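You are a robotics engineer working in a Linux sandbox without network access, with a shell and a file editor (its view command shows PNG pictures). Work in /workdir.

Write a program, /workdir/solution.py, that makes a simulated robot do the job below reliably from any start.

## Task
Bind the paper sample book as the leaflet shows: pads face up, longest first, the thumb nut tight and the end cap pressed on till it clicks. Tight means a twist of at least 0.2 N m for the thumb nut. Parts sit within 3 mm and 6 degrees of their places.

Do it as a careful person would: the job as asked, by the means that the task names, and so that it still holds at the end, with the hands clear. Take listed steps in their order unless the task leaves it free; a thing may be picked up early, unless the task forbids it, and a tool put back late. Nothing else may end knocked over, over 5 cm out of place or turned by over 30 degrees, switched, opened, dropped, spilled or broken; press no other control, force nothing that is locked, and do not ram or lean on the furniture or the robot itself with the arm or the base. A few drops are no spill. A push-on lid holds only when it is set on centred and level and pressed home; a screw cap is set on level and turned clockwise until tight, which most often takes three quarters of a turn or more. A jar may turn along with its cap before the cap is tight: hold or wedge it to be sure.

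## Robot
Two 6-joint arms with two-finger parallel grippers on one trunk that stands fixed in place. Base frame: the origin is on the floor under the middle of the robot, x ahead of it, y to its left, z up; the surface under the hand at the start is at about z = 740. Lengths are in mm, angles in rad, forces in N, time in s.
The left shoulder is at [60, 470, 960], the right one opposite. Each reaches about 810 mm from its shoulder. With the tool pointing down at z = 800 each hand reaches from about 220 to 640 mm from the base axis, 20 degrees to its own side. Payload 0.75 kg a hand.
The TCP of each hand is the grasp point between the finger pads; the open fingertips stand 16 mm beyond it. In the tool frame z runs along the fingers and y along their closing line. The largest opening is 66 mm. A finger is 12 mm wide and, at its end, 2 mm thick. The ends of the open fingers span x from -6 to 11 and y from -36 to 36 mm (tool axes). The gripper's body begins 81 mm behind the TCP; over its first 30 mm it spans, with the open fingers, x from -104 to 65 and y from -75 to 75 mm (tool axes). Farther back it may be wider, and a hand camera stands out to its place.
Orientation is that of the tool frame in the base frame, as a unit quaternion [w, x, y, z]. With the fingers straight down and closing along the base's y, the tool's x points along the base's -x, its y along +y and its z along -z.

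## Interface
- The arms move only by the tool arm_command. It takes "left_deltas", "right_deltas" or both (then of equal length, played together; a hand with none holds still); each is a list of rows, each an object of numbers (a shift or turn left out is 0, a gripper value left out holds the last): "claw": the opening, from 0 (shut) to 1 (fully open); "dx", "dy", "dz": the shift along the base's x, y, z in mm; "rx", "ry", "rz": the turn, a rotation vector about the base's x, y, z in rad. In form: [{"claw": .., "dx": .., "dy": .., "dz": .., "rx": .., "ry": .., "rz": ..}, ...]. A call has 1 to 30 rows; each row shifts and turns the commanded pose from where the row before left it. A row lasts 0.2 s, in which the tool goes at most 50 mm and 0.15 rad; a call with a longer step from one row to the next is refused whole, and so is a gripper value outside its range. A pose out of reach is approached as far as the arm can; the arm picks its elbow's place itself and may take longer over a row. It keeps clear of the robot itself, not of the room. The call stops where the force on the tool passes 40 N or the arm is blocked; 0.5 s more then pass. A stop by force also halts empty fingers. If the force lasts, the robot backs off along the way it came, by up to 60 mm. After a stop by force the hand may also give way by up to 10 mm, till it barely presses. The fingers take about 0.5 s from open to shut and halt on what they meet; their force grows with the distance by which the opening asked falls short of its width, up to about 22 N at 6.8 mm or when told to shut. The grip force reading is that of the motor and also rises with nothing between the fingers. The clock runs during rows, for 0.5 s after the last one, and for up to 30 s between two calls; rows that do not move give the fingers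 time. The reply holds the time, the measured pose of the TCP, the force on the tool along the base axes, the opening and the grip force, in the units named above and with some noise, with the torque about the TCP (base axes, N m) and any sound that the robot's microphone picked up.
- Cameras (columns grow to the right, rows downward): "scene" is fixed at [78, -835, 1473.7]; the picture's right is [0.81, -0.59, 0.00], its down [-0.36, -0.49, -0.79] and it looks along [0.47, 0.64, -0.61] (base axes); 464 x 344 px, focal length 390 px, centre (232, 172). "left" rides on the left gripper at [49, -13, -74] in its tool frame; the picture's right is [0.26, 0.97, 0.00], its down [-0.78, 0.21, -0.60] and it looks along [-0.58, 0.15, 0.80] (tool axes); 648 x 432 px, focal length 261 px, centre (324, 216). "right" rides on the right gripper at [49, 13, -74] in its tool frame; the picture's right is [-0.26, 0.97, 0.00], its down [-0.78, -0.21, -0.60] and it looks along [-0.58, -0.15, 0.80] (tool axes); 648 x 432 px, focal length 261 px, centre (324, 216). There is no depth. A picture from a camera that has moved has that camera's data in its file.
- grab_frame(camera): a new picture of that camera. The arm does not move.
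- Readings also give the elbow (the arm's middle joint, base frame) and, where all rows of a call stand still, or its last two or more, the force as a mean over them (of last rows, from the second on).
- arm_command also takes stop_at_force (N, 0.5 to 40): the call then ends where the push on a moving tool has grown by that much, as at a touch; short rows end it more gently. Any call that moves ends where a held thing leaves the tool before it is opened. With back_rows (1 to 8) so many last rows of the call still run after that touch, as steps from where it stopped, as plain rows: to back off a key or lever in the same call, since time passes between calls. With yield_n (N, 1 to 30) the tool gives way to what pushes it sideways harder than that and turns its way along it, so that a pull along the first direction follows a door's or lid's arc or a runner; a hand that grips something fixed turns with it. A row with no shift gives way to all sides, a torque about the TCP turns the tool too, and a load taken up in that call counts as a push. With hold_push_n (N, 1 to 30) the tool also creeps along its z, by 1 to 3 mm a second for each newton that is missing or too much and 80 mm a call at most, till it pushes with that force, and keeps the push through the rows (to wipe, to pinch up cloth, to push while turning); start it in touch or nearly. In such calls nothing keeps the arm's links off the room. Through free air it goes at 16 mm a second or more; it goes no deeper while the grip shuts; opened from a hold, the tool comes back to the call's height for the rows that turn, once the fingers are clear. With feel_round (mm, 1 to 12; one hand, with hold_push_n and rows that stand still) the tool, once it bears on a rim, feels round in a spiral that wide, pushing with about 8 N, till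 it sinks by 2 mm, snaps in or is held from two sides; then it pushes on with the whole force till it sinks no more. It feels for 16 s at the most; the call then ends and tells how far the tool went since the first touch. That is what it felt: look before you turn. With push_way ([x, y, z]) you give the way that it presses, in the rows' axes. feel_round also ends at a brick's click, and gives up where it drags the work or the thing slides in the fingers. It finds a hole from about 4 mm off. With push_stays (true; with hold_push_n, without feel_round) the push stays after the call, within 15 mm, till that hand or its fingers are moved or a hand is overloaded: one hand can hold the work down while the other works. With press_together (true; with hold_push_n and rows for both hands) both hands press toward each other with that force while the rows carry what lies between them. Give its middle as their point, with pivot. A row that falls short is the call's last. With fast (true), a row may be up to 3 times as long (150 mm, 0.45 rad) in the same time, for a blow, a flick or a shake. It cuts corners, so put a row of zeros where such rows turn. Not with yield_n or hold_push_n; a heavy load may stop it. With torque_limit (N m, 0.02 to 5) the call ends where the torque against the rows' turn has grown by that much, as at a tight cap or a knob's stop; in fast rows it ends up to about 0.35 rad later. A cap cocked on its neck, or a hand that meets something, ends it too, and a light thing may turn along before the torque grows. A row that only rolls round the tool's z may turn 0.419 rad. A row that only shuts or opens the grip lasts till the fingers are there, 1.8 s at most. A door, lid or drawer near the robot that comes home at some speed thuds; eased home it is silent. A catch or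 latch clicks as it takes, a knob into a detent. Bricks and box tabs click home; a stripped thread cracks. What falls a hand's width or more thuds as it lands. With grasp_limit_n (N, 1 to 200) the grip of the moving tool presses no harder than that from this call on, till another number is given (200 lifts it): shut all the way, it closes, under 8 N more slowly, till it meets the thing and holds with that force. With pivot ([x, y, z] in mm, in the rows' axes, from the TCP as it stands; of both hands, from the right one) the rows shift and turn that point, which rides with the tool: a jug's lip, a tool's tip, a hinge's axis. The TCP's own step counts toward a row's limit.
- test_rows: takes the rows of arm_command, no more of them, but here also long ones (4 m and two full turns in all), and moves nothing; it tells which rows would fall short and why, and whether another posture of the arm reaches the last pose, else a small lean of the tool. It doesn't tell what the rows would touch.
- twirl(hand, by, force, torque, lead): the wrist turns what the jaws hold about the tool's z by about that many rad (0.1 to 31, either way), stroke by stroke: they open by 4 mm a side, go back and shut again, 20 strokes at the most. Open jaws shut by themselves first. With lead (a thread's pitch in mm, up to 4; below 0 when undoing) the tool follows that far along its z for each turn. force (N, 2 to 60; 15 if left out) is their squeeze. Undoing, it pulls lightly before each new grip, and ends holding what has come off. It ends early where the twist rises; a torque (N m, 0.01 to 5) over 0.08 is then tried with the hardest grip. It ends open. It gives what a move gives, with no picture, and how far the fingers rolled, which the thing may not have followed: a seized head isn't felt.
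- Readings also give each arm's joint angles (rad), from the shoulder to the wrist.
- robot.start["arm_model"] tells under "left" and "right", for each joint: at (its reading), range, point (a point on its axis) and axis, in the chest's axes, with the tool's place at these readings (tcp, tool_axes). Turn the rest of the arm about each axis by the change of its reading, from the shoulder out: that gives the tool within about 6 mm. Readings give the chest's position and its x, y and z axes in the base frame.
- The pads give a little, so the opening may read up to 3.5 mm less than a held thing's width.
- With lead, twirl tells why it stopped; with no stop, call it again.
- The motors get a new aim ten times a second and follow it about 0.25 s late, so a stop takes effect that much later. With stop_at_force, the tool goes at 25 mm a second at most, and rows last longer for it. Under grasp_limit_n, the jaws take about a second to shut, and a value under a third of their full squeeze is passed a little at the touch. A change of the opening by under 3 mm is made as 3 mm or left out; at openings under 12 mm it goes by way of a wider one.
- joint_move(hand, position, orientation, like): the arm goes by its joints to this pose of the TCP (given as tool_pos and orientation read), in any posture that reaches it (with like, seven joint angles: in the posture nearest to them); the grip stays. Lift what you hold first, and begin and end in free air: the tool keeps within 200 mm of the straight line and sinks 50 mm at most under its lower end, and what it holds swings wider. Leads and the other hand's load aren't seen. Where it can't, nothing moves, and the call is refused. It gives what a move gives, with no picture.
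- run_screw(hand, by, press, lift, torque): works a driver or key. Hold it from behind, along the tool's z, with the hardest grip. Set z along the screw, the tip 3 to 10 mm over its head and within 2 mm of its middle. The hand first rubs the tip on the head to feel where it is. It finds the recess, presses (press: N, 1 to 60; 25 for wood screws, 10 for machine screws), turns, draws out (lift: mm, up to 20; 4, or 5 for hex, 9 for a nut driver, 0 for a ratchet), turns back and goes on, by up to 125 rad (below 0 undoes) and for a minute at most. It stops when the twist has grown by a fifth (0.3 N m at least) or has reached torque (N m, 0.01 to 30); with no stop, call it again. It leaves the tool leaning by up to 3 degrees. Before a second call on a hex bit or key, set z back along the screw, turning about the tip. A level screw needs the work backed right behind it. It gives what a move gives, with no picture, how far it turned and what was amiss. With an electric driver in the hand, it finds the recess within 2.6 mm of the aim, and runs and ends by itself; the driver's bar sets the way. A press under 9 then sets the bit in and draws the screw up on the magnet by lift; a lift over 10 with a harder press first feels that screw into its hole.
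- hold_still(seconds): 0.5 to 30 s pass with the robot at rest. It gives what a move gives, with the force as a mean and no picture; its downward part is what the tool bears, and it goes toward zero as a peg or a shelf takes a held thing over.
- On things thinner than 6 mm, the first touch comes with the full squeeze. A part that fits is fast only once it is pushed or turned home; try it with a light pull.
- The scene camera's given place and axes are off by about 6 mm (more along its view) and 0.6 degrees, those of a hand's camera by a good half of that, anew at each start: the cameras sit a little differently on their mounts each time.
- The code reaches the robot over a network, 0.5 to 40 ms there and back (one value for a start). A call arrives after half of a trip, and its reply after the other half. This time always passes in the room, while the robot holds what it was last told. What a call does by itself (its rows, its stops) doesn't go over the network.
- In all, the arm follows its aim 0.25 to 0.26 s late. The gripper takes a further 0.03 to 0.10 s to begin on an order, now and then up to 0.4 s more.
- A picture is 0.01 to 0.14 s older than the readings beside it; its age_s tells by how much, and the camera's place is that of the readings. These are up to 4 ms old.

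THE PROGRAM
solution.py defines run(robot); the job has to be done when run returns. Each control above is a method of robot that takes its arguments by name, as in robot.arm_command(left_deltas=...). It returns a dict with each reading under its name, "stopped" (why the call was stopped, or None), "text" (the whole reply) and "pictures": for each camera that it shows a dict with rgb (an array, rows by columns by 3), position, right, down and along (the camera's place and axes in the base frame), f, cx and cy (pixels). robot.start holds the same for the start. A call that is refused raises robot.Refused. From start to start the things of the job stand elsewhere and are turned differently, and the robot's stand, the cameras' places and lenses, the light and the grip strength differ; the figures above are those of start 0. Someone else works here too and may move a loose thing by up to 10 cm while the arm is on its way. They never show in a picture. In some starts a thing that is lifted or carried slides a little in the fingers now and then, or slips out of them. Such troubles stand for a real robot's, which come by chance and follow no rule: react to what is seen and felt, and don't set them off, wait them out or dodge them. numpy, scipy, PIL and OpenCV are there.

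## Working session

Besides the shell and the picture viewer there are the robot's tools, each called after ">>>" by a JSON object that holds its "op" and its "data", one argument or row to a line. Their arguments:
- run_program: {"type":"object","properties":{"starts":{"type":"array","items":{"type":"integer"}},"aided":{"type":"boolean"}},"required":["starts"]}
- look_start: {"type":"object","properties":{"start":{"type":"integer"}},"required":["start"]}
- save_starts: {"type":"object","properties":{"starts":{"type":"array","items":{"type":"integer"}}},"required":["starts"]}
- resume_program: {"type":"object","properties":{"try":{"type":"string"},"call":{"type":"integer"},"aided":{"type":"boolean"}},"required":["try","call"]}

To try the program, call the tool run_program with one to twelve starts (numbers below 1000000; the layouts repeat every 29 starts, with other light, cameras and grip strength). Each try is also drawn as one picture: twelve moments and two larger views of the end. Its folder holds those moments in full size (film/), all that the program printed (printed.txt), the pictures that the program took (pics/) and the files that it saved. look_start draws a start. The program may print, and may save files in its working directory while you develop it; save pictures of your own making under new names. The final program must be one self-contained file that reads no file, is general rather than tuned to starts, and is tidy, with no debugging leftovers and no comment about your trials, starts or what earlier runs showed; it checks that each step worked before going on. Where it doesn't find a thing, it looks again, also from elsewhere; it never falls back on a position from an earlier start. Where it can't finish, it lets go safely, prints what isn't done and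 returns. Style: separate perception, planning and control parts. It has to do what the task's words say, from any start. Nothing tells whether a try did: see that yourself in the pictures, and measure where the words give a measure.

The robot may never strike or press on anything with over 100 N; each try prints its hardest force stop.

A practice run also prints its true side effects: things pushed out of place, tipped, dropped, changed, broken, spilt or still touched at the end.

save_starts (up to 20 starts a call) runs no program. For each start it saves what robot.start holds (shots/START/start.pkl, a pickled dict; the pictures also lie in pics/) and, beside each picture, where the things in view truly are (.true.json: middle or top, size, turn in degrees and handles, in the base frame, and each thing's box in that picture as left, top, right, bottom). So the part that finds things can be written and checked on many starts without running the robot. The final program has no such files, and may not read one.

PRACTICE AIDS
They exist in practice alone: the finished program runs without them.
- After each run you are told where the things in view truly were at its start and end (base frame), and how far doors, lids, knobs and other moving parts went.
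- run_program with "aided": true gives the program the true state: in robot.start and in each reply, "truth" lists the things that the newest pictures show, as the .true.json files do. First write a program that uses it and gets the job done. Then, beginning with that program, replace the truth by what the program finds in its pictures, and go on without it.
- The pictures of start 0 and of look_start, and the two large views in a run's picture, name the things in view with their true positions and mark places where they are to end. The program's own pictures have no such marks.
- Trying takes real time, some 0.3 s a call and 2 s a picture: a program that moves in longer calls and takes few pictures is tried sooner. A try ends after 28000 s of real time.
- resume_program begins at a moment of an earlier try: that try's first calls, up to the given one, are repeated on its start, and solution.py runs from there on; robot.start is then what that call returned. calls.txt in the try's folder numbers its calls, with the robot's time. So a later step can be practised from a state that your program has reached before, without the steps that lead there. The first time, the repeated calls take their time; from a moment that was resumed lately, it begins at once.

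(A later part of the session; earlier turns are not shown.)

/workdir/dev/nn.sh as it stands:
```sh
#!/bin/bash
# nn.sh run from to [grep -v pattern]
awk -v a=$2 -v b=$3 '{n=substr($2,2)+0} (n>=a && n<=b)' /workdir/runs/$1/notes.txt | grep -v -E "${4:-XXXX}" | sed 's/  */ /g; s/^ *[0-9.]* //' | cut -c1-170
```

>>> {"op": "run_program", "data": {
  "starts": [232,240,213,237,238,234,226,229,222,221,219,217],
  "aided": true
}}

```text
start 232: the program ran to its end; ended at 1036 s after 800 calls; force stops 0; side effects: none; picture: runs/048_start232/film.png
truly, at the start (base frame, mm): sample book stand middle [445.0, -106.0, 797.0], turned 80.0 degrees; white sample pad middle [470.0, 132.0, 755.0], turned -74.0 degrees; pink sample pad middle [675.0, -292.0, 755.0], turned -92.0 degrees; yellow sample pad middle [505.0, -299.0, 755.0], turned -86.0 degrees; blue sample pad middle [553.0, 151.0, 755.0], turned -79.0 degrees; green sample pad middle [388.0, 113.0, 755.0], turned -74.0 degrees; orange sample pad middle [590.0, -295.0, 755.0], turned -92.0 degrees; purple sample pad middle [582.0, 341.0, 755.0], turned -96.0 degrees; cream sample pad middle [457.0, -491.0, 755.0], turned -93.0 degrees; red sample pad middle [751.0, 317.0, 755.0], turned -95.0 degrees; cover board middle [667.0, 329.0, 754.0], turned -95.0 degrees; clamp plate middle [548.0, -567.0, 743.0], turned -32.0 degrees; thumb nut middle [603.0, -183.0, 747.0], turned 75.0 degrees; end cap middle [425.0, -283.0, 748.0], turned -155.0 degrees; slat rest middle [470.0, 132.0, 746.0], turned -77.0 degrees; slat rest middle [590.0, -295.0, 746.0], turned -88.0 degrees
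truly, at the end (base frame, mm): sample book stand middle [443.0, -108.0, 797.0], turned 78.0 degrees; white sample pad middle [443.0, -109.0, 757.0], turned 78.0 degrees; pink sample pad middle [443.0, -114.0, 764.0], turned 78.0 degrees; yellow sample pad middle [440.0, -119.0, 771.0], turned 78.0 degrees; blue sample pad middle [440.0, -125.0, 778.0], turned 78.0 degrees; green sample pad middle [439.0, -130.0, 785.0], turned 79.0 degrees; orange sample pad middle [438.0, -136.0, 792.0], turned 79.0 degrees; purple sample pad middle [437.0, -141.0, 799.0], turned 79.0 degrees; cream sample pad middle [436.0, -145.0, 806.0], turned 78.0 degrees; red sample pad middle [435.0, -151.0, 813.0], turned 78.0 degrees; cover board middle [433.0, -156.0, 819.0], turned 79.0 degrees; clamp plate middle [431.0, -163.0, 825.0], turned 79.0 degrees; thumb nut middle [429.0, -177.0, 835.0], turned -69.0 degrees; end cap middle [429.0, -177.0, 853.0], turned -26.0 degrees; slat rest middle [590.0, -295.0, 746.0], turned -88.0 degrees; slat rest middle [470.0, 132.0, 746.0], turned -77.0 degrees
The book is bound.
cpu 73

start 240: the program ran to its end; ended at 1085 s after 819 calls; force stops 0; side effects: none; picture: runs/048_start240/film.png
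truly, at the start (base frame, mm): sample book stand middle [385.0, -135.0, 797.0], turned 135.0 degrees; white sample pad middle [555.0, 50.0, 755.0], turned -85.0 degrees; pink sample pad middle [674.0, -346.0, 755.0], turned -95.0 degrees; yellow sample pad middle [504.0, -342.0, 755.0], turned -89.0 degrees; blue sample pad middle [640.0, 53.0, 755.0], turned -90.0 degrees; green sample pad middle [470.0, 47.0, 755.0], turned -85.0 degrees; orange sample pad middle [589.0, -344.0, 755.0], turned -95.0 degrees; purple sample pad middle [447.0, 210.0, 755.0], turned -93.0 degrees; cream sample pad middle [561.0, -525.0, 755.0], turned -111.0 degrees; red sample pad middle [617.0, 196.0, 755.0], turned -92.0 degrees; cover board middle [532.0, 203.0, 754.0], turned -92.0 degrees; clamp plate middle [349.0, -327.0, 743.0], turned -31.0 degrees; thumb nut middle [626.0, -119.0, 747.0], turned -23.0 degrees; end cap middle [631.0, -196.0, 748.0], turned -51.0 degrees; slat rest middle [555.0, 50.0, 746.0], turned -88.0 degrees; slat rest middle [532.0, 203.0, 746.0], turned -95.0 degrees
truly, at the end (base frame, mm): sample book stand middle [387.0, -136.0, 797.0], turned 135.0 degrees; white sample pad middle [387.0, -136.0, 757.0], turned 135.0 degrees; pink sample pad middle [392.0, -139.0, 764.0], turned 135.0 degrees; yellow sample pad middle [396.0, -143.0, 771.0], turned 135.0 degrees; blue sample pad middle [400.0, -147.0, 778.0], turned 135.0 degrees; green sample pad middle [403.0, -151.0, 785.0], turned 135.0 degrees; orange sample pad middle [407.0, -156.0, 792.0], turned 136.0 degrees; purple sample pad middle [411.0, -159.0, 799.0], turned 135.0 degrees; cream sample pad middle [415.0, -163.0, 806.0], turned 135.0 degrees; red sample pad middle [419.0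, -166.0, 813.0], turned 135.0 degrees; cover board middle [422.0, -170.0, 819.0], turned 135.0 degrees; clamp plate middle [427.0, -175.0, 825.0], turned 135.0 degrees; thumb nut middle [437.0, -185.0, 835.0], turned 80.0 degrees; end cap middle [437.0, -185.0, 853.0], turned 99.0 degrees; slat rest middle [555.0, 50.0, 746.0], turned -88.0 degrees; slat rest middle [528.0, 202.0, 746.0], turned -95.0 degrees
The white pad has slipped out of the fingers.
The book is bound.
cpu 66

start 213: the program ran to its end; ended at 842 s after 673 calls; force stops 1, the hardest at 40 N; side effects: none; picture: runs/048_start213/film.png
truly, at the start (base frame, mm): sample book stand middle [350.0, -144.0, 797.0], turned -96.0 degrees; white sample pad middle [476.0, 30.0, 755.0], turned -96.0 degrees; pink sample pad middle [604.0, -354.0, 755.0], turned -99.0 degrees; yellow sample pad middle [435.0, -338.0, 755.0], turned -93.0 degrees; blue sample pad middle [560.0, 17.0, 755.0], turned -101.0 degrees; green sample pad middle [392.0, 44.0, 755.0], turned -96.0 degrees; orange sample pad middle [519.0, -346.0, 755.0], turned -99.0 degrees; purple sample pad middle [526.0, 204.0, 755.0], turned -93.0 degrees; cream sample pad middle [490.0, -540.0, 755.0], turned -112.0 degrees; red sample pad middle [695.0, 191.0, 755.0], turned -92.0 degrees; cover board middle [610.0, 198.0, 754.0], turned -92.0 degrees; clamp plate middle [572.0, -175.0, 743.0], turned -113.0 degrees; thumb nut middle [628.0, -86.0, 747.0], turned 166.0 degrees; slat rest middle [476.0, 30.0, 746.0], turned -99.0 degrees; slat rest middle [519.0, -346.0, 746.0], turned -95.0 degrees; slat rest middle [610.0, 198.0, 746.0], turned -95.0 degrees
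truly, at the end (base frame, mm): sample book stand middle [342.0, -145.0, 797.0], turned -91.0 degrees; white sample pad middle [342.0, -145.0, 757.0], turned -91.0 degrees; pink sample pad middle [343.0, -138.0, 764.0], turned -91.0 degrees; yellow sample pad middle [343.0, -133.0, 771.0], turned -91.0 degrees; blue sample pad middle [343.0, -127.0, 778.0], turned -91.0 degrees; green sample pad middle [342.0, -122.0, 785.0], turned -91.0 degrees; orange sample pad middle [342.0, -116.0, 792.0], turned -93.0 degrees; purple sample pad middle [343.0, -112.0, 799.0], turned -92.0 degrees; cream sample pad middle [343.0, -105.0, 806.0], turned -92.0 degrees; red sample pad middle [343.0, -100.0, 813.0], turned -91.0 degrees; cover board middle [343.0, -95.0, 819.0], turned -91.0 degrees; clamp plate middle [344.0, -88.0, 825.0], turned 88.0 degrees; thumb nut middle [344.0, -75.0, 835.0], turned -166.0 degrees; slat rest middle [476.0, 30.0, 746.0], turned -99.0 degrees; slat rest middle [519.0, -346.0, 746.0], turned -95.0 degrees; slat rest middle [612.0, 197.0, 746.0], turned -95.0 degrees
The book is bound.
cpu 57

start 237: the program ran to its end; ended at 1024 s after 786 calls; force stops 0; side effects: none; picture: runs/048_start237/film.png
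truly, at the start (base frame, mm): sample book stand middle [420.0, -56.0, 797.0], turned 18.0 degrees; white sample pad middle [572.0, 114.0, 755.0], turned -91.0 degrees; pink sample pad middle [660.0, -265.0, 755.0], turned -102.0 degrees; yellow sample pad middle [492.0, -241.0, 755.0], turned -96.0 degrees; blue sample pad middle [657.0, 108.0, 755.0], turned -96.0 degrees; green sample pad middle [488.0, 120.0, 755.0], turned -91.0 degrees; orange sample pad middle [576.0, -253.0, 755.0], turned -102.0 degrees; purple sample pad middle [486.0, 259.0, 755.0], turned -88.0 degrees; cream sample pad middle [602.0, -459.0, 755.0], turned -97.0 degrees; red sample pad middle [656.0, 259.0, 755.0], turned -87.0 degrees; cover board middle [571.0, 259.0, 754.0], turned -87.0 degrees; clamp plate middle [768.0, -468.0, 755.0], turned 30.0 degrees; thumb nut middle [393.0, 55.0, 747.0], turned -43.0 degrees; end cap middle [661.0, -66.0, 748.0], turned -118.0 degrees; slat rest middle [572.0, 114.0, 746.0], turned -94.0 degrees; slat rest middle [571.0, 259.0, 746.0], turned -90.0 degrees
truly, at the end (base frame, mm): sample book stand middle [418.0, -54.0, 797.0], turned 17.0 degrees; white sample pad middle [418.0, -53.0, 757.0], turned 17.0 degrees; pink sample pad middle [413.0, -55.0, 764.0], turned 17.0 degrees; yellow sample pad middle [407.0, -56.0, 771.0], turned 18.0 degrees; blue sample pad middle [403.0, -59.0, 778.0], turned 17.0 degrees; green sample pad middle [397.0, -59.0, 785.0], turned 18.0 degrees; orange sample pad middle [391.0, -61.0, 792.0], turned 17.0 degrees; purple sample pad middle [387.0, -63.0, 799.0], turned 18.0 degrees; cream sample pad middle [381.0, -64.0, 806.0], turned 18.0 degrees; red sample pad middle [376.0, -66.0, 813.0],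 turned 17.0 degrees; cover board middle [372.0, -67.0, 819.0], turned 16.0 degrees; clamp plate middle [364.0, -70.0, 825.0], turned 16.0 degrees; thumb nut middle [351.0, -74.0, 835.0], turned -19.0 degrees; end cap middle [351.0, -74.0, 853.0], turned 77.0 degrees; slat rest middle [572.0, 114.0, 746.0], turned -94.0 degrees; slat rest middle [571.0, 259.0, 746.0], turned -90.0 degrees
The book is bound.
cpu 68

start 238: the program ran to its end; ended at 1009 s after 791 calls; force stops 1, the hardest at 40 N; side effects: none; picture: runs/048_start238/film.png
truly, at the start (base frame, mm): sample book stand middle [562.0, 43.0, 797.0], turned 1.0 degrees; white sample pad middle [595.0, 197.0, 755.0], turned -85.0 degrees; pink sample pad middle [609.0, -182.0, 755.0], turned -80.0 degrees; yellow sample pad middle [444.0, -223.0, 755.0], turned -74.0 degrees; blue sample pad middle [680.0, 201.0, 755.0], turned -90.0 degrees; green sample pad middle [510.0, 193.0, 755.0], turned -85.0 degrees; orange sample pad middle [526.0, -203.0, 755.0], turned -80.0 degrees; purple sample pad middle [483.0, 398.0, 755.0], turned -102.0 degrees; cream sample pad middle [515.0, -444.0, 755.0], turned -73.0 degrees; red sample pad middle [647.0, 356.0, 755.0], turned -101.0 degrees; cover board middle [565.0, 377.0, 754.0], turned -101.0 degrees; clamp plate middle [634.0, -442.0, 750.0], turned -163.0 degrees; thumb nut middle [456.0, -44.0, 747.0], turned -64.0 degrees; end cap middle [395.0, 8.0, 748.0], turned -32.0 degrees; slat rest middle [526.0, -203.0, 746.0], turned -76.0 degrees; slat rest middle [595.0, 197.0, 746.0], turned -88.0 degrees
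truly, at the end (base frame, mm): sample book stand middle [503.0, 71.0, 797.0], turned -11.0 degrees; white sample pad middle [502.0, 71.0, 757.0], turned -11.0 degrees; pink sample pad middle [497.0, 71.0, 764.0], turned -11.0 degrees; yellow sample pad middle [492.0, 73.0, 771.0], turned -11.0 degrees; blue sample pad middle [486.0, 73.0, 778.0], turned -11.0 degrees; green sample pad middle [481.0, 75.0, 785.0], turned -11.0 degrees; orange sample pad middle [476.0, 75.0, 792.0], turned -11.0 degrees; purple sample pad middle [470.0, 78.0, 799.0], turned -11.0 degrees; cream sample pad middle [464.0, 79.0, 806.0], turned -9.0 degrees; red sample pad middle [459.0, 78.0, 813.0], turned -11.0 degrees; cover board middle [455.0, 80.0, 819.0], turned -11.0 degrees; clamp plate middle [447.0, 81.0, 825.0], turned 169.0 degrees; thumb nut middle [434.0, 84.0, 835.0], turned 179.0 degrees; end cap middle [434.0, 84.0, 853.0], turned -51.0 degrees; slat rest middle [526.0, -203.0, 746.0], turned -76.0 degrees; slat rest middle [595.0, 197.0, 746.0], turned -88.0 degrees
The book is bound.
cpu 66

start 234: the program ran to its end; ended at 1080 s after 831 calls; force stops 0; side effects: none; picture: runs/048_start234/film.png
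truly, at the start (base frame, mm): sample book stand middle [467.0, -72.0, 797.0], turned 4.0 degrees; white sample pad middle [518.0, 105.0, 755.0], turned -105.0 degrees; pink sample pad middle [670.0, -286.0, 755.0], turned -82.0 degrees; yellow sample pad middle [504.0, -321.0, 755.0], turned -76.0 degrees; blue sample pad middle [599.0, 78.0, 755.0], turned -110.0 degrees; green sample pad middle [437.0, 132.0, 755.0], turned -105.0 degrees; orange sample pad middle [587.0, -303.0, 755.0], turned -82.0 degrees; purple sample pad middle [421.0, 320.0, 755.0], turned -58.0 degrees; cream sample pad middle [415.0, -487.0, 755.0], turned -98.0 degrees; red sample pad middle [569.0, 405.0, 755.0], turned -57.0 degrees; cover board middle [495.0, 362.0, 754.0], turned -57.0 degrees; clamp plate middle [662.0, -504.0, 743.0], turned -97.0 degrees; thumb nut middle [585.0, -204.0, 747.0], turned 29.0 degrees; end cap middle [598.0, -156.0, 748.0], turned -93.0 degrees; slat rest middle [518.0, 105.0, 746.0], turned -108.0 degrees
truly, at the end (base frame, mm): sample book stand middle [464.0, -75.0, 797.0], turned 6.0 degrees; white sample pad middle [465.0, -75.0, 757.0], turned 6.0 degrees; pink sample pad middle [459.0, -76.0, 764.0], turned 6.0 degrees; yellow sample pad middle [454.0, -76.0, 771.0], turned 6.0 degrees; blue sample pad middle [448.0, -77.0, 778.0], turned 6.0 degrees; green sample pad middle [442.0, -77.0, 785.0], turned 6.0 degrees; orange sample pad middle [437.0, -78.0, 792.0], turned 6.0 degrees; purple sample pad middle [432.0, -78.0, 799.0], turned 6.0 degrees; cream sample pad middle [426.0, -78.0, 806.0], turned 6.0 degrees; red sample pad middle [421.0, -79.0, 813.0], turned 6.0 degrees; cover board middle [415.0, -80.0, 819.0], turned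 6.0 degrees; clamp plate middle [408.0, -81.0, 825.0], turned -174.0 degrees; thumb nut middle [395.0, -82.0, 835.0], turned 142.0 degrees; end cap middle [395.0, -82.0, 853.0], turned 179.0 degrees; slat rest middle [518.0, 105.0, 746.0], turned -108.0 degrees
The book is bound.
cpu 65

start 226: the program ran to its end; ended at 1002 s after 794 calls; force stops 0; side effects: none; picture: runs/048_start226/film.png
truly, at the start (base frame, mm): sample book stand middle [426.0, -155.0, 797.0], turned 48.0 degrees; white sample pad middle [534.0, 76.0, 755.0], turned -98.0 degrees; pink sample pad middle [663.0, -376.0, 755.0], turned -97.0 degrees; yellow sample pad middle [494.0, -367.0, 755.0], turned -91.0 degrees; blue sample pad middle [617.0, 59.0, 755.0], turned -103.0 degrees; green sample pad middle [450.0, 92.0, 755.0], turned -98.0 degrees; orange sample pad middle [579.0, -371.0, 755.0], turned -97.0 degrees; purple sample pad middle [505.0, 243.0, 755.0], turned -90.0 degrees; cream sample pad middle [407.0, -541.0, 755.0], turned -84.0 degrees; red sample pad middle [675.0, 237.0, 755.0], turned -89.0 degrees; cover board middle [590.0, 240.0, 754.0], turned -89.0 degrees; clamp plate middle [599.0, -246.0, 743.0], turned 145.0 degrees; thumb nut middle [699.0, -257.0, 747.0], turned 20.0 degrees; end cap middle [621.0, -120.0, 748.0], turned -17.0 degrees; slat rest middle [534.0, 76.0, 746.0], turned -101.0 degrees; slat rest middle [590.0, 240.0, 746.0], turned -92.0 degrees
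truly, at the end (base frame, mm): sample book stand middle [424.0, -156.0, 797.0], turned 48.0 degrees; white sample pad middle [425.0, -156.0, 757.0], turned 48.0 degrees; pink sample pad middle [421.0, -160.0, 764.0], turned 48.0 degrees; yellow sample pad middle [416.0, -164.0, 771.0], turned 48.0 degrees; blue sample pad middle [414.0, -168.0, 778.0], turned 48.0 degrees; green sample pad middle [410.0, -172.0, 785.0], turned 48.0 degrees; orange sample pad middle [405.0, -177.0, 792.0], turned 49.0 degrees; purple sample pad middle [402.0, -181.0, 799.0], turned 48.0 degrees; cream sample pad middle [398.0, -185.0, 806.0], turned 48.0 degrees; red sample pad middle [395.0, -190.0, 813.0], turned 48.0 degrees; cover board middle [391.0, -193.0, 819.0], turned 47.0 degrees; clamp plate middle [387.0, -198.0, 825.0], turned 48.0 degrees; thumb nut middle [377.0, -208.0, 835.0], turned -79.0 degrees; end cap middle [377.0, -208.0, 853.0], turned 84.0 degrees; slat rest middle [534.0, 75.0, 746.0], turned -101.0 degrees; slat rest middle [591.0, 240.0, 746.0], turned -92.0 degrees
The red pad has slipped out of the fingers.
The book is bound.
cpu 72

start 229: the program ran to its end; ended at 919 s after 727 calls; force stops 1, the hardest at 40 N; side effects: none; picture: runs/048_start229/film.png
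truly, at the start (base frame, mm): sample book stand middle [454.0, -70.0, 797.0], turned -89.0 degrees; white sample pad middle [553.0, 147.0, 755.0], turned -75.0 degrees; pink sample pad middle [645.0, -273.0, 755.0], turned -79.0 degrees; yellow sample pad middle [481.0, -318.0, 755.0], turned -73.0 degrees; blue sample pad middle [636.0, 165.0, 755.0], turned -80.0 degrees; green sample pad middle [470.0, 129.0, 755.0], turned -75.0 degrees; orange sample pad middle [563.0, -296.0, 755.0], turned -79.0 degrees; purple sample pad middle [517.0, 317.0, 755.0], turned -82.0 degrees; cream sample pad middle [484.0, -458.0, 755.0], turned -91.0 degrees; red sample pad middle [686.0, 335.0, 755.0], turned -81.0 degrees; cover board middle [601.0, 326.0, 754.0], turned -81.0 degrees; clamp plate middle [367.0, -392.0, 743.0], turned -40.0 degrees; thumb nut middle [546.0, -145.0, 747.0], turned -155.0 degrees; end cap middle [558.0, -97.0, 748.0], turned -137.0 degrees; slat rest middle [553.0, 147.0, 746.0], turned -78.0 degrees; slat rest middle [601.0, 326.0, 746.0], turned -84.0 degrees
truly, at the end (base frame, mm): sample book stand middle [427.0, -11.0, 797.0], turned -82.0 degrees; white sample pad middle [428.0, -11.0, 757.0], turned -83.0 degrees; pink sample pad middle [427.0, -5.0, 764.0], turned -82.0 degrees; yellow sample pad middle [426.0, 0.0, 771.0], turned -82.0 degrees; blue sample pad middle [426.0, 5.0, 778.0], turned -82.0 degrees; green sample pad middle [424.0, 11.0, 785.0], turned -82.0 degrees; orange sample pad middle [424.0, 16.0, 792.0], turned -82.0 degrees; purple sample pad middle [423.0, 21.0, 799.0], turned -82.0 degrees; cream sample pad middle [422.0, 26.0, 806.0], turned -82.0 degrees; red sample pad middle [422.0, 32.0, 813.0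], turned -82.0 degrees; cover board middle [421.0, 37.0, 819.0], turned -82.0 degrees; clamp plate middle [420.0, 44.0, 825.0], turned -82.0 degrees; thumb nut middle [418.0, 58.0, 835.0], turned 171.0 degrees; end cap middle [418.0, 58.0, 853.0], turned 157.0 degrees; slat rest middle [553.0, 147.0, 746.0], turned -78.0 degrees
The book is bound.
cpu 61

start 222: the program ran to its end; ended at 887 s after 695 calls; force stops 1, the hardest at 40 N; side effects: none; picture: runs/048_start222/film.png
truly, at the start (base frame, mm): sample book stand middle [414.0, -15.0, 797.0], turned -101.0 degrees; white sample pad middle [587.0, 185.0, 755.0], turned -87.0 degrees; pink sample pad middle [568.0, -269.0, 755.0], turned -91.0 degrees; yellow sample pad middle [398.0, -276.0, 755.0], turned -85.0 degrees; blue sample pad middle [672.0, 185.0, 755.0], turned -92.0 degrees; green sample pad middle [502.0, 185.0, 755.0], turned -87.0 degrees; orange sample pad middle [483.0, -273.0, 755.0], turned -91.0 degrees; purple sample pad middle [533.0, 393.0, 755.0], turned -101.0 degrees; cream sample pad middle [495.0, -506.0, 755.0], turned -59.0 degrees; red sample pad middle [699.0, 356.0, 755.0], turned -100.0 degrees; cover board middle [616.0, 374.0, 754.0], turned -100.0 degrees; clamp plate middle [561.0, -101.0, 743.0], turned -87.0 degrees; thumb nut middle [528.0, 66.0, 747.0], turned -52.0 degrees; slat rest middle [483.0, -273.0, 746.0], turned -87.0 degrees; slat rest middle [566.0, -460.0, 746.0], turned -57.0 degrees
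truly, at the end (base frame, mm): sample book stand middle [410.0, -10.0, 797.0], turned -101.0 degrees; white sample pad middle [409.0, -9.0, 757.0], turned -101.0 degrees; pink sample pad middle [411.0, -4.0, 764.0], turned -101.0 degrees; yellow sample pad middle [411.0, 0.0, 771.0], turned -101.0 degrees; blue sample pad middle [412.0, 6.0, 778.0], turned -101.0 degrees; green sample pad middle [413.0, 11.0, 785.0], turned -101.0 degrees; orange sample pad middle [414.0, 17.0, 792.0], turned -101.0 degrees; purple sample pad middle [415.0, 23.0, 799.0], turned -101.0 degrees; cream sample pad middle [416.0, 29.0, 806.0], turned -101.0 degrees; red sample pad middle [418.0, 33.0, 813.0], turned -100.0 degrees; cover board middle [418.0, 39.0, 819.0], turned -101.0 degrees; clamp plate middle [419.0, 45.0, 825.0], turned -101.0 degrees; thumb nut middle [423.0, 59.0, 835.0], turned 135.0 degrees; end cap middle [423.0, 59.0, 853.0], turned 112.0 degrees; slat rest middle [483.0, -273.0, 746.0], turned -87.0 degrees
The clamp plate has slipped out of the fingers.
The book is bound.
cpu 52

start 221: the program ran to its end; ended at 995 s after 786 calls; force stops 0; side effects: none; picture: runs/048_start221/film.png
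truly, at the start (base frame, mm): sample book stand middle [497.0, -19.0, 797.0], turned -84.0 degrees; white sample pad middle [574.0, 196.0, 755.0], turned -92.0 degrees; pink sample pad middle [669.0, -245.0, 755.0], turned -88.0 degrees; yellow sample pad middle [501.0, -264.0, 755.0], turned -82.0 degrees; blue sample pad middle [659.0, 188.0, 755.0], turned -97.0 degrees; green sample pad middle [490.0, 203.0, 755.0], turned -92.0 degrees; orange sample pad middle [585.0, -254.0, 755.0], turned -88.0 degrees; purple sample pad middle [478.0, 400.0, 755.0], turned -86.0 degrees; cream sample pad middle [455.0, -438.0, 755.0], turned -95.0 degrees; red sample pad middle [648.0, 406.0, 755.0], turned -85.0 degrees; cover board middle [563.0, 403.0, 754.0], turned -85.0 degrees; clamp plate middle [657.0, -400.0, 750.0], turned -137.0 degrees; thumb nut middle [295.0, -62.0, 747.0], turned 73.0 degrees; slat rest middle [585.0, -254.0, 746.0], turned -84.0 degrees; slat rest middle [574.0, 196.0, 746.0], turned -95.0 degrees; slat rest middle [540.0, -443.0, 746.0], turned -93.0 degrees
truly, at the end (base frame, mm): sample book stand middle [473.0, 31.0, 797.0], turned -75.0 degrees; white sample pad middle [474.0, 31.0, 757.0], turned -75.0 degrees; pink sample pad middle [472.0, 36.0, 764.0], turned -75.0 degrees; yellow sample pad middle [471.0, 42.0, 771.0], turned -75.0 degrees; blue sample pad middle [469.0, 47.0, 778.0], turned -75.0 degrees; green sample pad middle [467.0, 53.0, 785.0], turned -75.0 degrees; orange sample pad middle [467.0, 58.0, 792.0], turned -75.0 degrees; purple sample pad middle [465.0, 63.0, 799.0], turned -75.0 degrees; cream sample pad middle [463.0, 68.0, 806.0], turned -76.0 degrees; red sample pad middle [462.0, 74.0, 813.0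], turned -76.0 degrees; cover board middle [461.0, 78.0, 819.0], turned -75.0 degrees; clamp plate middle [459.0, 85.0, 825.0], turned -75.0 degrees; thumb nut middle [456.0, 99.0, 835.0], turned -42.0 degrees; end cap middle [456.0, 99.0, 853.0], turned 150.0 degrees; slat rest middle [585.0, -254.0, 746.0], turned -84.0 degrees; slat rest middle [574.0, 196.0, 746.0], turned -95.0 degrees
The book is bound.
cpu 59

start 219: the program ran to its end; ended at 919 s after 693 calls; force stops 0; side effects: none; picture: runs/048_start219/film.png
truly, at the start (base frame, mm): sample book stand middle [459.0, -233.0, 797.0], turned -162.0 degrees; white sample pad middle [508.0, -61.0, 755.0], turned -84.0 degrees; pink sample pad middle [615.0, -406.0, 755.0], turned -93.0 degrees; yellow sample pad middle [445.0, -409.0, 755.0], turned -87.0 degrees; blue sample pad middle [593.0, -56.0, 755.0], turned -89.0 degrees; green sample pad middle [423.0, -65.0, 755.0], turned -84.0 degrees; orange sample pad middle [530.0, -407.0, 755.0], turned -93.0 degrees; purple sample pad middle [485.0, 200.0, 755.0], turned -85.0 degrees; cream sample pad middle [546.0, -615.0, 755.0], turned -71.0 degrees; red sample pad middle [654.0, 209.0, 755.0], turned -84.0 degrees; cover board middle [569.0, 205.0, 754.0], turned -84.0 degrees; clamp plate middle [443.0, -669.0, 743.0], turned 23.0 degrees; thumb nut middle [427.0, 68.0, 747.0], turned 69.0 degrees; end cap middle [364.0, -436.0, 748.0], turned 77.0 degrees; slat rest middle [530.0, -407.0, 746.0], turned -89.0 degrees; slat rest middle [508.0, -61.0, 746.0], turned -87.0 degrees
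truly, at the end (base frame, mm): sample book stand middle [460.0, -236.0, 797.0], turned -164.0 degrees; white sample pad middle [460.0, -236.0, 757.0], turned -164.0 degrees; pink sample pad middle [465.0, -234.0, 764.0], turned -164.0 degrees; yellow sample pad middle [471.0, -232.0, 771.0], turned -164.0 degrees; blue sample pad middle [476.0, -232.0, 778.0], turned -164.0 degrees; green sample pad middle [481.0, -229.0, 785.0], turned -164.0 degrees; orange sample pad middle [485.0, -228.0, 792.0], turned -164.0 degrees; purple sample pad middle [491.0, -227.0, 799.0], turned -164.0 degrees; cream sample pad middle [498.0, -226.0, 806.0], turned -162.0 degrees; red sample pad middle [503.0, -223.0, 813.0], turned -164.0 degrees; cover board middle [508.0, -222.0, 819.0], turned -164.0 degrees; clamp plate middle [513.0, -220.0, 825.0], turned -164.0 degrees; thumb nut middle [527.0, -217.0, 835.0], turned 60.0 degrees; end cap middle [527.0, -217.0, 853.0], turned 6.0 degrees; slat rest middle [530.0, -407.0, 746.0], turned -89.0 degrees; slat rest middle [508.0, -61.0, 746.0], turned -87.0 degrees
The purple pad has slipped out of the fingers.
The cover board has slipped out of the fingers.
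The book is bound.
cpu 65

start 217: the program ran to its end; ended at 1786 s after 1439 calls; force stops 2, the hardest at 40 N; side effects: none; picture: runs/048_start217/film.png
truly, at the start (base frame, mm): sample book stand middle [526.0, -144.0, 797.0], turned 4.0 degrees; white sample pad middle [547.0, 119.0, 755.0], turned -78.0 degrees; pink sample pad middle [674.0, -276.0, 755.0], turned -92.0 degrees; yellow sample pad middle [504.0, -283.0, 755.0], turned -86.0 degrees; blue sample pad middle [631.0, 133.0, 755.0], turned -83.0 degrees; green sample pad middle [463.0, 105.0, 755.0], turned -78.0 degrees; orange sample pad middle [589.0, -279.0, 755.0], turned -92.0 degrees; purple sample pad middle [537.0, 280.0, 755.0], turned -84.0 degrees; red sample pad middle [707.0, 293.0, 755.0], turned -83.0 degrees; cover board middle [622.0, 287.0, 754.0], turned -83.0 degrees; clamp plate middle [304.0, -330.0, 743.0], turned 28.0 degrees; thumb nut middle [555.0, -40.0, 747.0], turned 8.0 degrees; end cap middle [362.0, -110.0, 748.0], turned -139.0 degrees; slat rest middle [547.0, 119.0, 746.0], turned -81.0 degrees; slat rest middle [589.0, -279.0, 746.0], turned -88.0 degrees; slat rest middle [622.0, 287.0, 746.0], turned -86.0 degrees
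truly, at the end (base frame, mm): sample book stand middle [476.0, -152.0, 797.0], turned 4.0 degrees; white sample pad middle [476.0, -152.0, 757.0], turned 3.0 degrees; pink sample pad middle [471.0, -153.0, 764.0], turned 4.0 degrees; yellow sample pad middle [465.0, -153.0, 771.0], turned 3.0 degrees; blue sample pad middle [460.0, -153.0, 778.0], turned 3.0 degrees; green sample pad middle [454.0, -155.0, 785.0], turned 1.0 degrees; orange sample pad middle [449.0, -154.0, 792.0], turned 3.0 degrees; purple sample pad middle [443.0, -154.0, 799.0], turned 3.0 degrees; cream sample pad middle [437.0, -155.0, 806.0], turned 3.0 degrees; red sample pad middle [432.0, -155.0, 813.0], turned 3.0 degrees; cover board middle [427.0, -155.0, 819.0], turned 4.0 degrees; clamp plate middle [420.0, -156.0, 825.0], turned 4.0 degrees; thumb nut middle [406.0, -156.0, 835.0], turned -76.0 degrees; end cap middle [406.0, -156.0, 853.0], turned -161.0 degrees; slat rest middle [547.0, 119.0, 746.0], turned -81.0 degrees; slat rest middle [589.0, -279.0, 746.0], turned -88.0 degrees
The orange pad has slipped out of the fingers.
The clamp plate has slipped out of the fingers.
The clamp plate has slipped out of the fingers.
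The clamp plate has slipped out of the fingers.
The clamp plate has slipped out of the fingers.
The clamp plate has slipped out of the fingers.
The book is bound.
cpu 181
```

```bash
cd /workdir/dev; grep " T end" ../runs/048_start213/notes.txt | tail -3 | sed 's/  */ /g'; grep "< press" ../runs/048_start213/notes.txt | sed 's/  */ /g' | cut -c1-200; grep -n checkpoint ../runs/048_start217/notes.txt; a=$(grep "checkpoint clamp" ../runs/048_start217/notes.txt | sed 's/.*#\([0-9]*\).*/\1/'); b=$(grep "checkpoint thumb" ../runs/048_start217/notes.txt | sed 's/.*#\([0-9]*\).*/\1/'); ./nn.sh 048_start217 $a $b 'turn \[|observe|inspect|< move|< pull|line_up|> approach' | grep -v " T " | cut -c1-165 | head -120
```

```text
 829.7 #664 T end [345. -73. 868. 90. 0.] -> [343. -75. 857. 90. 1.]
 831.1 #666 T end [343. -75. 857. 90. 1.] -> [343. -75. 855. 90. 1.]
 834.0 #667 T end [343. -75. 855. 90. 1.] -> [344. -74. 853. 88. 1.]
 834.0 #667 < press 10.00 (346.7,-73.5,864.1 y-125.3 s0.5) [0.30 -1.00 15.10] snap
 834.0 #667 < press_on True
68:  57.8 #47  checkpoint white
153: 124.5 #105 checkpoint pink
467: 434.4 #375 checkpoint yellow
527: 467.6 #406 checkpoint blue
616: 532.9 #462 checkpoint green
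718: 606.5 #525 checkpoint orange
1086: 954.4 #802 checkpoint purple
1192:1030.0 #867 checkpoint cream
1262:1072.2 #906 checkpoint red
1410:1192.3 #1005checkpoint cover
1486:1237.7 #1046checkpoint clamp
1723:1468.9 #1231checkpoint thumb
1938:1699.5 #1375checkpoint end
#1046 < on_stand cover [-0.36 0.06 62.85 -0.13 -0.22 0.49] 1
#1046 < check_seat True
#1046checkpoint clamp
#1046> bind clamp
#1051 < approach route[right c0.2 x-2 lean11 turn180 w26 ]
#1051 > pick R clamp x-2 lean11 turn180 w26
#1056 < set_opening R 0.00 24.90
#1057 ! arm_command stopped in row 3 (right hand): the held thing left the tool; the commanded pose is now the measured one
#1057 > recover R
#1067 < approach route[right c0.2 x6 lean0 turn-0 w26 ]
#1067 > pick R clamp x6 lean0 turn-0 w26
#1072 < set_opening R 0.00 0.00
#1074 < pick False
#1078 < approach route[right c4.8 x8 lean11 turn-0 w26 ]
#1078 > pick R clamp x8 lean11 turn-0 w26
#1083 < set_opening R 0.00 25.00
#1084 ! arm_command stopped in row 3 (right hand): the held thing left the tool; the commanded pose is now the measured one
#1084 > recover R
#1094 < approach route[right c4.2 x-2 lean11 turn180 w26 ]
#1094 > pick R clamp x-2 lean11 turn180 w26
#1099 < set_opening R 0.00 0.00
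#1101 < pick False
#1108 < approach route[right c7.5 x8 lean11 turn-0 w26 ]
#1108 > pick R clamp x8 lean11 turn-0 w26
#1113 ! arm_command stopped in row 1 (right hand): the force on the tool passed its limit at 40 N (the readings are from after the stop); the commanded pose is now t
#1114 < set_opening R 0.00 0.00
#1117 < pick False
#1121 < approach route[right c11.2 x11 lean23 turn-0 w26 ]
#1121 > pick R clamp x11 lean23 turn-0 w26
#1126 < set_opening R 0.00 24.90
#1127 ! arm_command stopped in row 3 (right hand): the force on the tool passed its limit at 40 N (the readings are from after the stop); the commanded pose is now t
#1127 > recover R
#1134 < approach route[right c11.2 x11 lean23 turn-0 w26 ]
#1134 > pick R clamp x11 lean23 turn-0 w26
#1139 < set_opening R 0.00 0.00
#1141 < pick False
#1150 < approach route[right c15.5 x14 lean11 turn-90 w56 (367.9,-439.0,740.0 y30.0 s0.0)]
#1150 > pick R clamp x14 lean11 turn-90 w56
#1154 < set_opening R 0.00 0.00
#1156 < pick False
#1165 < approach route[right c17.9 x8 lean11 turn-0 w26 ]
#1165 > pick R clamp x8 lean11 turn-0 w26
#1170 < set_opening R 0.00 25.00
#1171 ! arm_command stopped in row 3 (right hand): the held thing left the tool; the commanded pose is now the measured one
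#1171 > recover R
#1181 < approach route[right c17.9 x8 lean11 turn-0 w26 ]
#1181 > pick R clamp x8 lean11 turn-0 w26
#1186 < set_opening R 0.00 25.00
#1187 ! arm_command stopped in row 3 (right hand): the held thing left the tool; the commanded pose is now the measured one
#1187 > recover R
#1200 < approach route[right c17.9 x8 lean11 turn-0 w26 ]
#1200 > pick R clamp x8 lean11 turn-0 w26
#1205 < set_opening R 0.00 25.30
#1207 grip True [ 1.15 1.81 -2.62 0.15 -2.47 -0.94] tip [ 0.2 -1.8 2.52]
#1207 < pick True
#1207 > aim R
#1211 grip True [-0.04 0.14 0.07 -0.01 -0.06 -0.18] tip [ 0.25 -1.94 2.45]
#1211 < aim True
#1217 grip True [-0.69 0.37 1.74 -0.29 1.18 -0.5 ] tip [ 0.94 -2.3 0.72]
#1217 < reached 97.70 False [-1.21 0.62 99.23 -0.53 1.22 -0.71]
#1217 > feel_round
#1218 ! arm_command the right tool went since the first touch: [0.5, -2.6, -29.3] stopped in row 3 (right hand): it sank and bears again, or is held from two sides; 
#1219 grip True [-0.1 0.42 1.6 0.15 -3.45 0.1 ] tip [ 0.98 -2.72 -0.94]
#1219 < reached 97.70 True [-0.75 -0.84 71.67 0.8 -2.45 -0.57]
#1219 > thread R
#1223 grip True [ 0.28 0.01 0.17 0.01 -0.15 0.01] tip [ 0.7 -2.73 -1.11]
#1223 < reached 71.37 True [-0.49 -0.69 67.84 0.02 0.4 0.03]
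#1224 < thread True
#1226 > check_seat R clamp
#1231 < on_stand clamp [-0.19 -0.48 67.89 -0.19 0.01 -0.05] 0
#1231 < check_seat True
#1231checkpoint thumb
#1231> bind thumb
```

```bash
cd /workdir/dev; ./nn.sh 048_start217 1046 1114 'turn \[|inspect|> approach' | cut -c1-165 | head -90
```

```text
#1046 < observe r stand sh0.81 sc0.96 sp0.05 mk0.97 (404.2,-132.9,753.9 y-3.5 s0.0)
#1046 < on_stand cover [-0.36 0.06 62.85 -0.13 -0.22 0.49] 1
#1046 < check_seat True
#1046checkpoint clamp
#1046> bind clamp
#1050 < move R (320.3,-316.0,799.6 y-151.9 s11.4) [ 1.42 0.46 2.3 0.29 -0.5 0.24] [0.90 -0.60 6.00]
#1051 < observe r clamp sh1.00 sc0.96 sp0.16 mk1.00 (310.8,-321.0,740.0 y-152.2 s0.1)
#1051 < approach route[right c0.2 x-2 lean11 turn180 w26 ]
#1051 > pick R clamp x-2 lean11 turn180 w26
#1053 < move R (315.0,-318.8,769.2 y-152.2 s11.4) [ 1.75 0.82 2.77 0.16 -0.57 0.11] [3.20 0.80 6.70]
#1054 < move R (313.8,-319.4,762.4 y-152.2 s11.4) [ 0.22 -0.14 -0.29 -0.19 -0.01 0.12] [1.70 3.10 5.60]
#1055 < move R (312.6,-320.1,755.5 y-152.2 s11.4) [0.44 0.23 0.04 0.15 0.25 0.15] [2.70 2.60 6.70]
#1056 T clamp [ 304. -330. 743. 28. 0.] -> [ 301. -329. 743. 27. 0.]
#1056 < set_opening R 0.00 24.90
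#1057 ! arm_command stopped in row 3 (right hand): the held thing left the tool; the commanded pose is now the measured one
#1057 T clamp [ 301. -329. 743. 27. 0.] -> [ 305. -333. 743. 21. 0.]
#1057 > recover R
#1061 < observe r clamp sh1.00 sc1.00 sp0.13 mk1.00 (313.3,-325.0,738.8 y-159.8 s0.0)
#1063 < move R (300.1,-326.1,810.1 y-30.0 s0.0) [ 0.2 0.07 0.14 0.09 -0.23 0.41] [2.50 0.20 8.00]
#1064 < observe r clamp sh1.00 sc0.90 sp0.09 mk1.00 (313.2,-325.2,740.0 y-159.5 s0.0)
#1066 < move R (308.0,-327.1,801.1 y20.5 s0.0) [ 0.45 0.24 -0.46 0.25 -0.14 0.25] [2.30 1.60 7.70]
#1067 < observe r clamp sh1.00 sc0.87 sp0.12 mk1.00 (313.2,-325.0,740.0 y-159.1 s0.0)
#1067 < approach route[right c0.2 x6 lean0 turn-0 w26 ]
#1067 > pick R clamp x6 lean0 turn-0 w26
#1069 < move R (308.1,-327.0,770.1 y20.9 s0.0) [ 0.94 0.71 -0.24 0.14 -0.04 -0.15] [3.60 1.30 7.80]
#1070 < move R (308.1,-327.0,763.1 y20.9 s0.0) [ 0.17 0.44 0.14 0.1 -0.02 0.13] [2.90 0.70 7.20]
#1071 < move R (308.1,-327.0,756.1 y20.9 s0.0) [ 0.41 -0.43 -0.05 0.07 0.03 0.1 ] [1.60 3.10 5.90]
#1072 < set_opening R 0.00 0.00
#1074 < move R (308.1,-326.9,801.1 y20.9 s0.0) [ 3.31 0.99 7.71 0.71 -1.26 -0.03] [-1.00 -1.70 -12.30]
#1074 < pick False
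#1077 < move R (323.5,-321.0,799.6 y-159.1 s11.5) [-0.07 -0.3 -0.08 -0.17 -0.08 -0. ] [2.40 -0.10 6.20]
#1078 < observe r clamp sh1.00 sc0.98 sp0.14 mk1.00 (286.8,-334.4,740.0 y20.6 s0.0)
#1078 < approach route[right c4.8 x8 lean11 turn-0 w26 ]
#1078 > pick R clamp x8 lean11 turn-0 w26
#1080 < move R (297.0,-330.5,769.2 y-159.4 s11.5) [ 1.09 -0.37 0.35 0.01 0.13 -0.17] [3.40 0.80 6.90]
#1081 < move R (295.7,-331.0,762.4 y-159.4 s11.5) [ 0.75 -0.1 0.45 0.07 -0.09 -0. ] [3.00 1.60 7.40]
#1082 < move R (294.4,-331.5,755.5 y-159.4 s11.5) [ 0.2 0.32 -0.48 -0. -0.03 0.14] [3.40 1.50 6.60]
#1083 T clamp [ 305. -333. 743. 21. 0.] -> [ 304. -330. 743. 21. 0.]
#1083 < set_opening R 0.00 25.00
#1084 ! arm_command stopped in row 3 (right hand): the held thing left the tool; the commanded pose is now the measured one
#1084 T clamp [ 304. -330. 743. 21. 0.] -> [ 305. -333. 743. 22. 0.]
#1084 > recover R
#1088 < observe r clamp sh1.00 sc1.00 sp0.14 mk1.00 (287.3,-335.6,739.3 y22.1 s0.0)
#1090 < move R (322.2,-331.5,806.1 y180.0 s17.2) [-0.46 -0.38 -0.55 0.03 -0.04 -0.01] [0.50 1.90 6.50]
#1091 < observe r clamp sh1.00 sc0.98 sp0.15 mk1.00 (313.6,-324.2,740.0 y-158.3 s0.0)
#1094 < observe r clamp sh1.00 sc1.00 sp0.16 mk1.00 (313.3,-324.4,740.0 y-158.3 s0.0)
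#1094 < approach route[right c4.2 x-2 lean11 turn180 w26 ]
#1094 > pick R clamp x-2 lean11 turn180 w26
#1096 < move R (317.8,-322.6,769.2 y-158.3 s11.4) [-0.25 -0.53 -0.28 -0.07 -0.29 0.14] [3.20 1.70 7.00]
#1097 < move R (316.5,-323.1,762.3 y-158.3 s11.4) [-1.27 -1.08 -0.51 -0.08 0.52 0.24] [0.50 -0.20 6.50]
#1098 < move R (315.2,-323.6,755.5 y-158.3 s11.4) [ 0.08 -0.19 0.34 0.1 0.1 0.32] [3.40 0.10 5.80]
#1099 T clamp [ 305. -333. 743. 22. 0.] -> [ 304. -335. 743. 19. 0.]
#1099 < set_opening R 0.00 0.00
#1100 T clamp [ 304. -335. 743. 19. 0.] -> [ 298. -319. 743. 21. 0.]
#1101 < move R (323.5,-320.3,799.6 y-158.3 s11.4) [ 2.61 2.39 6.61 0.64 -1.26 0.17] [0.60 -0.80 -10.20]
#1101 < pick False
#1104 < move R (330.4,-313.8,806.9 y-150.0 s17.2) [ 0.28 1.04 1.05 0.12 -0.21 -0. ] [-8.10 -4.10 3.10]
#1105 < observe r clamp sh1.00 sc0.93 sp0.11 mk1.00 (280.8,-321.5,739.9 y21.4 s9.5)
#1107 < move R (296.5,-305.5,797.7 y-160.4 s17.2) [ 0.33 0.22 0.49 0.21 -0.15 -0.27] [1.60 2.10 6.40]
#1108 < observe r clamp sh1.00 sc0.96 sp0.13 mk1.00 (280.9,-321.0,739.3 y20.9 s6.4)
#1108 < approach route[right c7.5 x8 lean11 turn-0 w26 ]
#1108 > pick R clamp x8 lean11 turn-0 w26
#1110 < move R (290.1,-314.0,768.2 y-160.4 s13.5) [ 0.3 1.21 0.39 0.14 -0.27 -0.22] [2.30 2.20 5.90]
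#1111 < move R (289.0,-315.2,761.4 y-160.4 s13.5) [-0.52 0.14 -0.4 -0.11 0.3 0.17] [1.20 2.30 5.80]
#1112 < move R (288.0,-316.5,754.6 y-160.4 s13.5) [-0.2 0.39 0.01 0.08 -0.07 0.24] [2.30 3.80 7.10]
#1113 ! arm_command stopped in row 1 (right hand): the force on the tool passed its limit at 40 N (the readings are from after the stop); the commanded pose is now t
#1113 T clamp [ 298. -319. 743. 21. 0.] -> [ 302. -325. 743. 26. 0.]
#1114 < set_opening R 0.00 0.00
```

```bash
cd /workdir/dev; ./nn.sh 048_start217 105 375 'turn \[|observe|inspect|< move|< pull|line_up|> approach|rub' | grep -v " T " | cut -c1-140 | head -90
```

```text
#105 < on_stand white [-0.05 -0.31 1.13 -0.01 -0.12 -0.21] 1
#105 < check_seat True
#105 checkpoint pink
#105 > bind pink
#105 > free pink []
#110 > pull R pink pull[right (666.2,-274.8,776.6 y-162.1 s28.6) [-15.99 0.49 0. ] None]
#123 > free pink []
#128 > pull R pink pull[right (660.4,-274.4,776.6 y-161.9 s28.6) [-8. 0.24 0. ] None]
#141 > free pink []
#146 > pull R pink pull[right (664.6,-272.8,776.5 y-161.9 s28.6) [-15.99 0.41 0. ] None]
#159 > free pink []
#164 > pull R pink pull[right (663.7,-272.3,776.5 y-161.8 s28.6) [-15.99 0.43 0. ] None]
#177 > free pink []
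#182 > pull R pink pull[right (666.9,-270.1,776.5 y-161.7 s28.6) [-15.99 0.42 -0. ] None]
#195 > free pink []
#205 < approach route[right c8.6 x47 lean11 turn-0 w48 (380.0,-413.5,740.0 y-90.0 s0.0)]
#205 > pick R orange x47 lean11 turn-0 w48
#209 < set_opening R 0.00 46.70
#211 grip True [-0.65 3.06 0.04 0.05 -0.16 -0.77] tip [41.65 -2.61 -0.27]
#211 < pick True
#211 > put_down R (380.0,-413.5,740.0 y-90.0 s0.0)
#216 grip True [-0.03 0.14 0.17 -0.05 0.03 -0.07] tip [41.68 -2.7 -0.42]
#220 > free pink []
#225 > pull R pink pull[right (664.0,-265.8,776.6 y-161.3 s28.6) [-55.99 1.19 -0. ] None]
#238 > free pink []
#243 > pull R pink pull[right (655.5,-263.5,776.5 y-160.9 s28.6) [-47.99 0.84 -0. ] None]
#265 < approach route[right c13.4 x136 lean-34 turn180 w48 (276.1,-183.7,740.0 y-30.0 s0.0)]
#265 > pick R pink x136 lean-34 turn180 w48
#269 < set_opening R 0.00 46.70
#271 grip False [0. 0. 0. 0. 0. 0.] tip [128.54 -0.42 2.95]
#274 < pick False
#287 < approach route[right c16.5 x132 lean-23 turn180 w48 (276.1,-183.7,740.0 y-30.0 s0.0)]
#287 > pick R pink x132 lean-23 turn180 w48
#291 < set_opening R 0.00 46.70
#293 grip False [0. 0. 0. 0. 0. 0.] tip [128.73 -0.69 -1.75]
#296 < pick False
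#306 < approach route[right c21.0 x139 lean34 turn-0 w48 (388.2,-295.9,740.0 y120.0 s0.0)]
#306 > pick R pink x139 lean34 turn-0 w48
#310 < set_opening R 0.00 46.70
#312 grip True [-1.57 0.4 -2.38 0.05 -0.2 0.5 ] tip [130.04 -2.04 4.46]
#312 < pick True
#312 > put_down R (388.2,-295.9,740.0 y120.0 s0.0)
#314 REFUSED joint_move it found no way there; nothing moved
#319 grip True [ 4.22 0.08 -27.82 -0.03 -11.9 -0.04] tip [129.77 -2.03 5.65]
#332 < approach route[right c-0.2 x6 lean0 turn-0 w48 ]
#332 > pick R pink x6 lean0 turn-0 w48
#336 < set_opening R 0.00 0.00
#338 < pick False
#345 < approach route[right c4.0 x3 lean-11 turn-0 w48 ]
#345 > pick R pink x3 lean-11 turn-0 w48
#351 < set_opening R 0.00 47.10
#353 grip True [ 0.63 2.57 -0.3 -0.01 6.24 -0.6 ] tip [ 4.29 -2.48 1.87]
#353 < pick True
#353 > aim R
#358 grip True [-1.07 0.14 -0.83 -0.26 9.29 -0.08] tip [ 4.87 -2.63 3.52]
#358 < aim True
#363 grip True [-1. 0.04 -0.43 -0.01 7.53 0.07] tip [ 5.29 -2.68 4.68]
#363 < reached 97.70 True [-1.43 -0.71 94.57 -0.06 7.61 -0.08]
#364 > thread R
#367 grip True [-0.01 0.11 -0.02 -0.01 0.25 -0.07] tip [ 5.29 -2.78 4.72]
#367 < reached 71.00 True [-0.55 0.23 64.24 -0.1 0.39 0.11]
#368 < thread True
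#370 > check_seat R pink
#375 < on_stand pink [ 0.77 -0.67 7.79 -0. -0.03 0.19] 1
#375 < check_seat True
#375 checkpoint yellow
#375 > bind yellow
```

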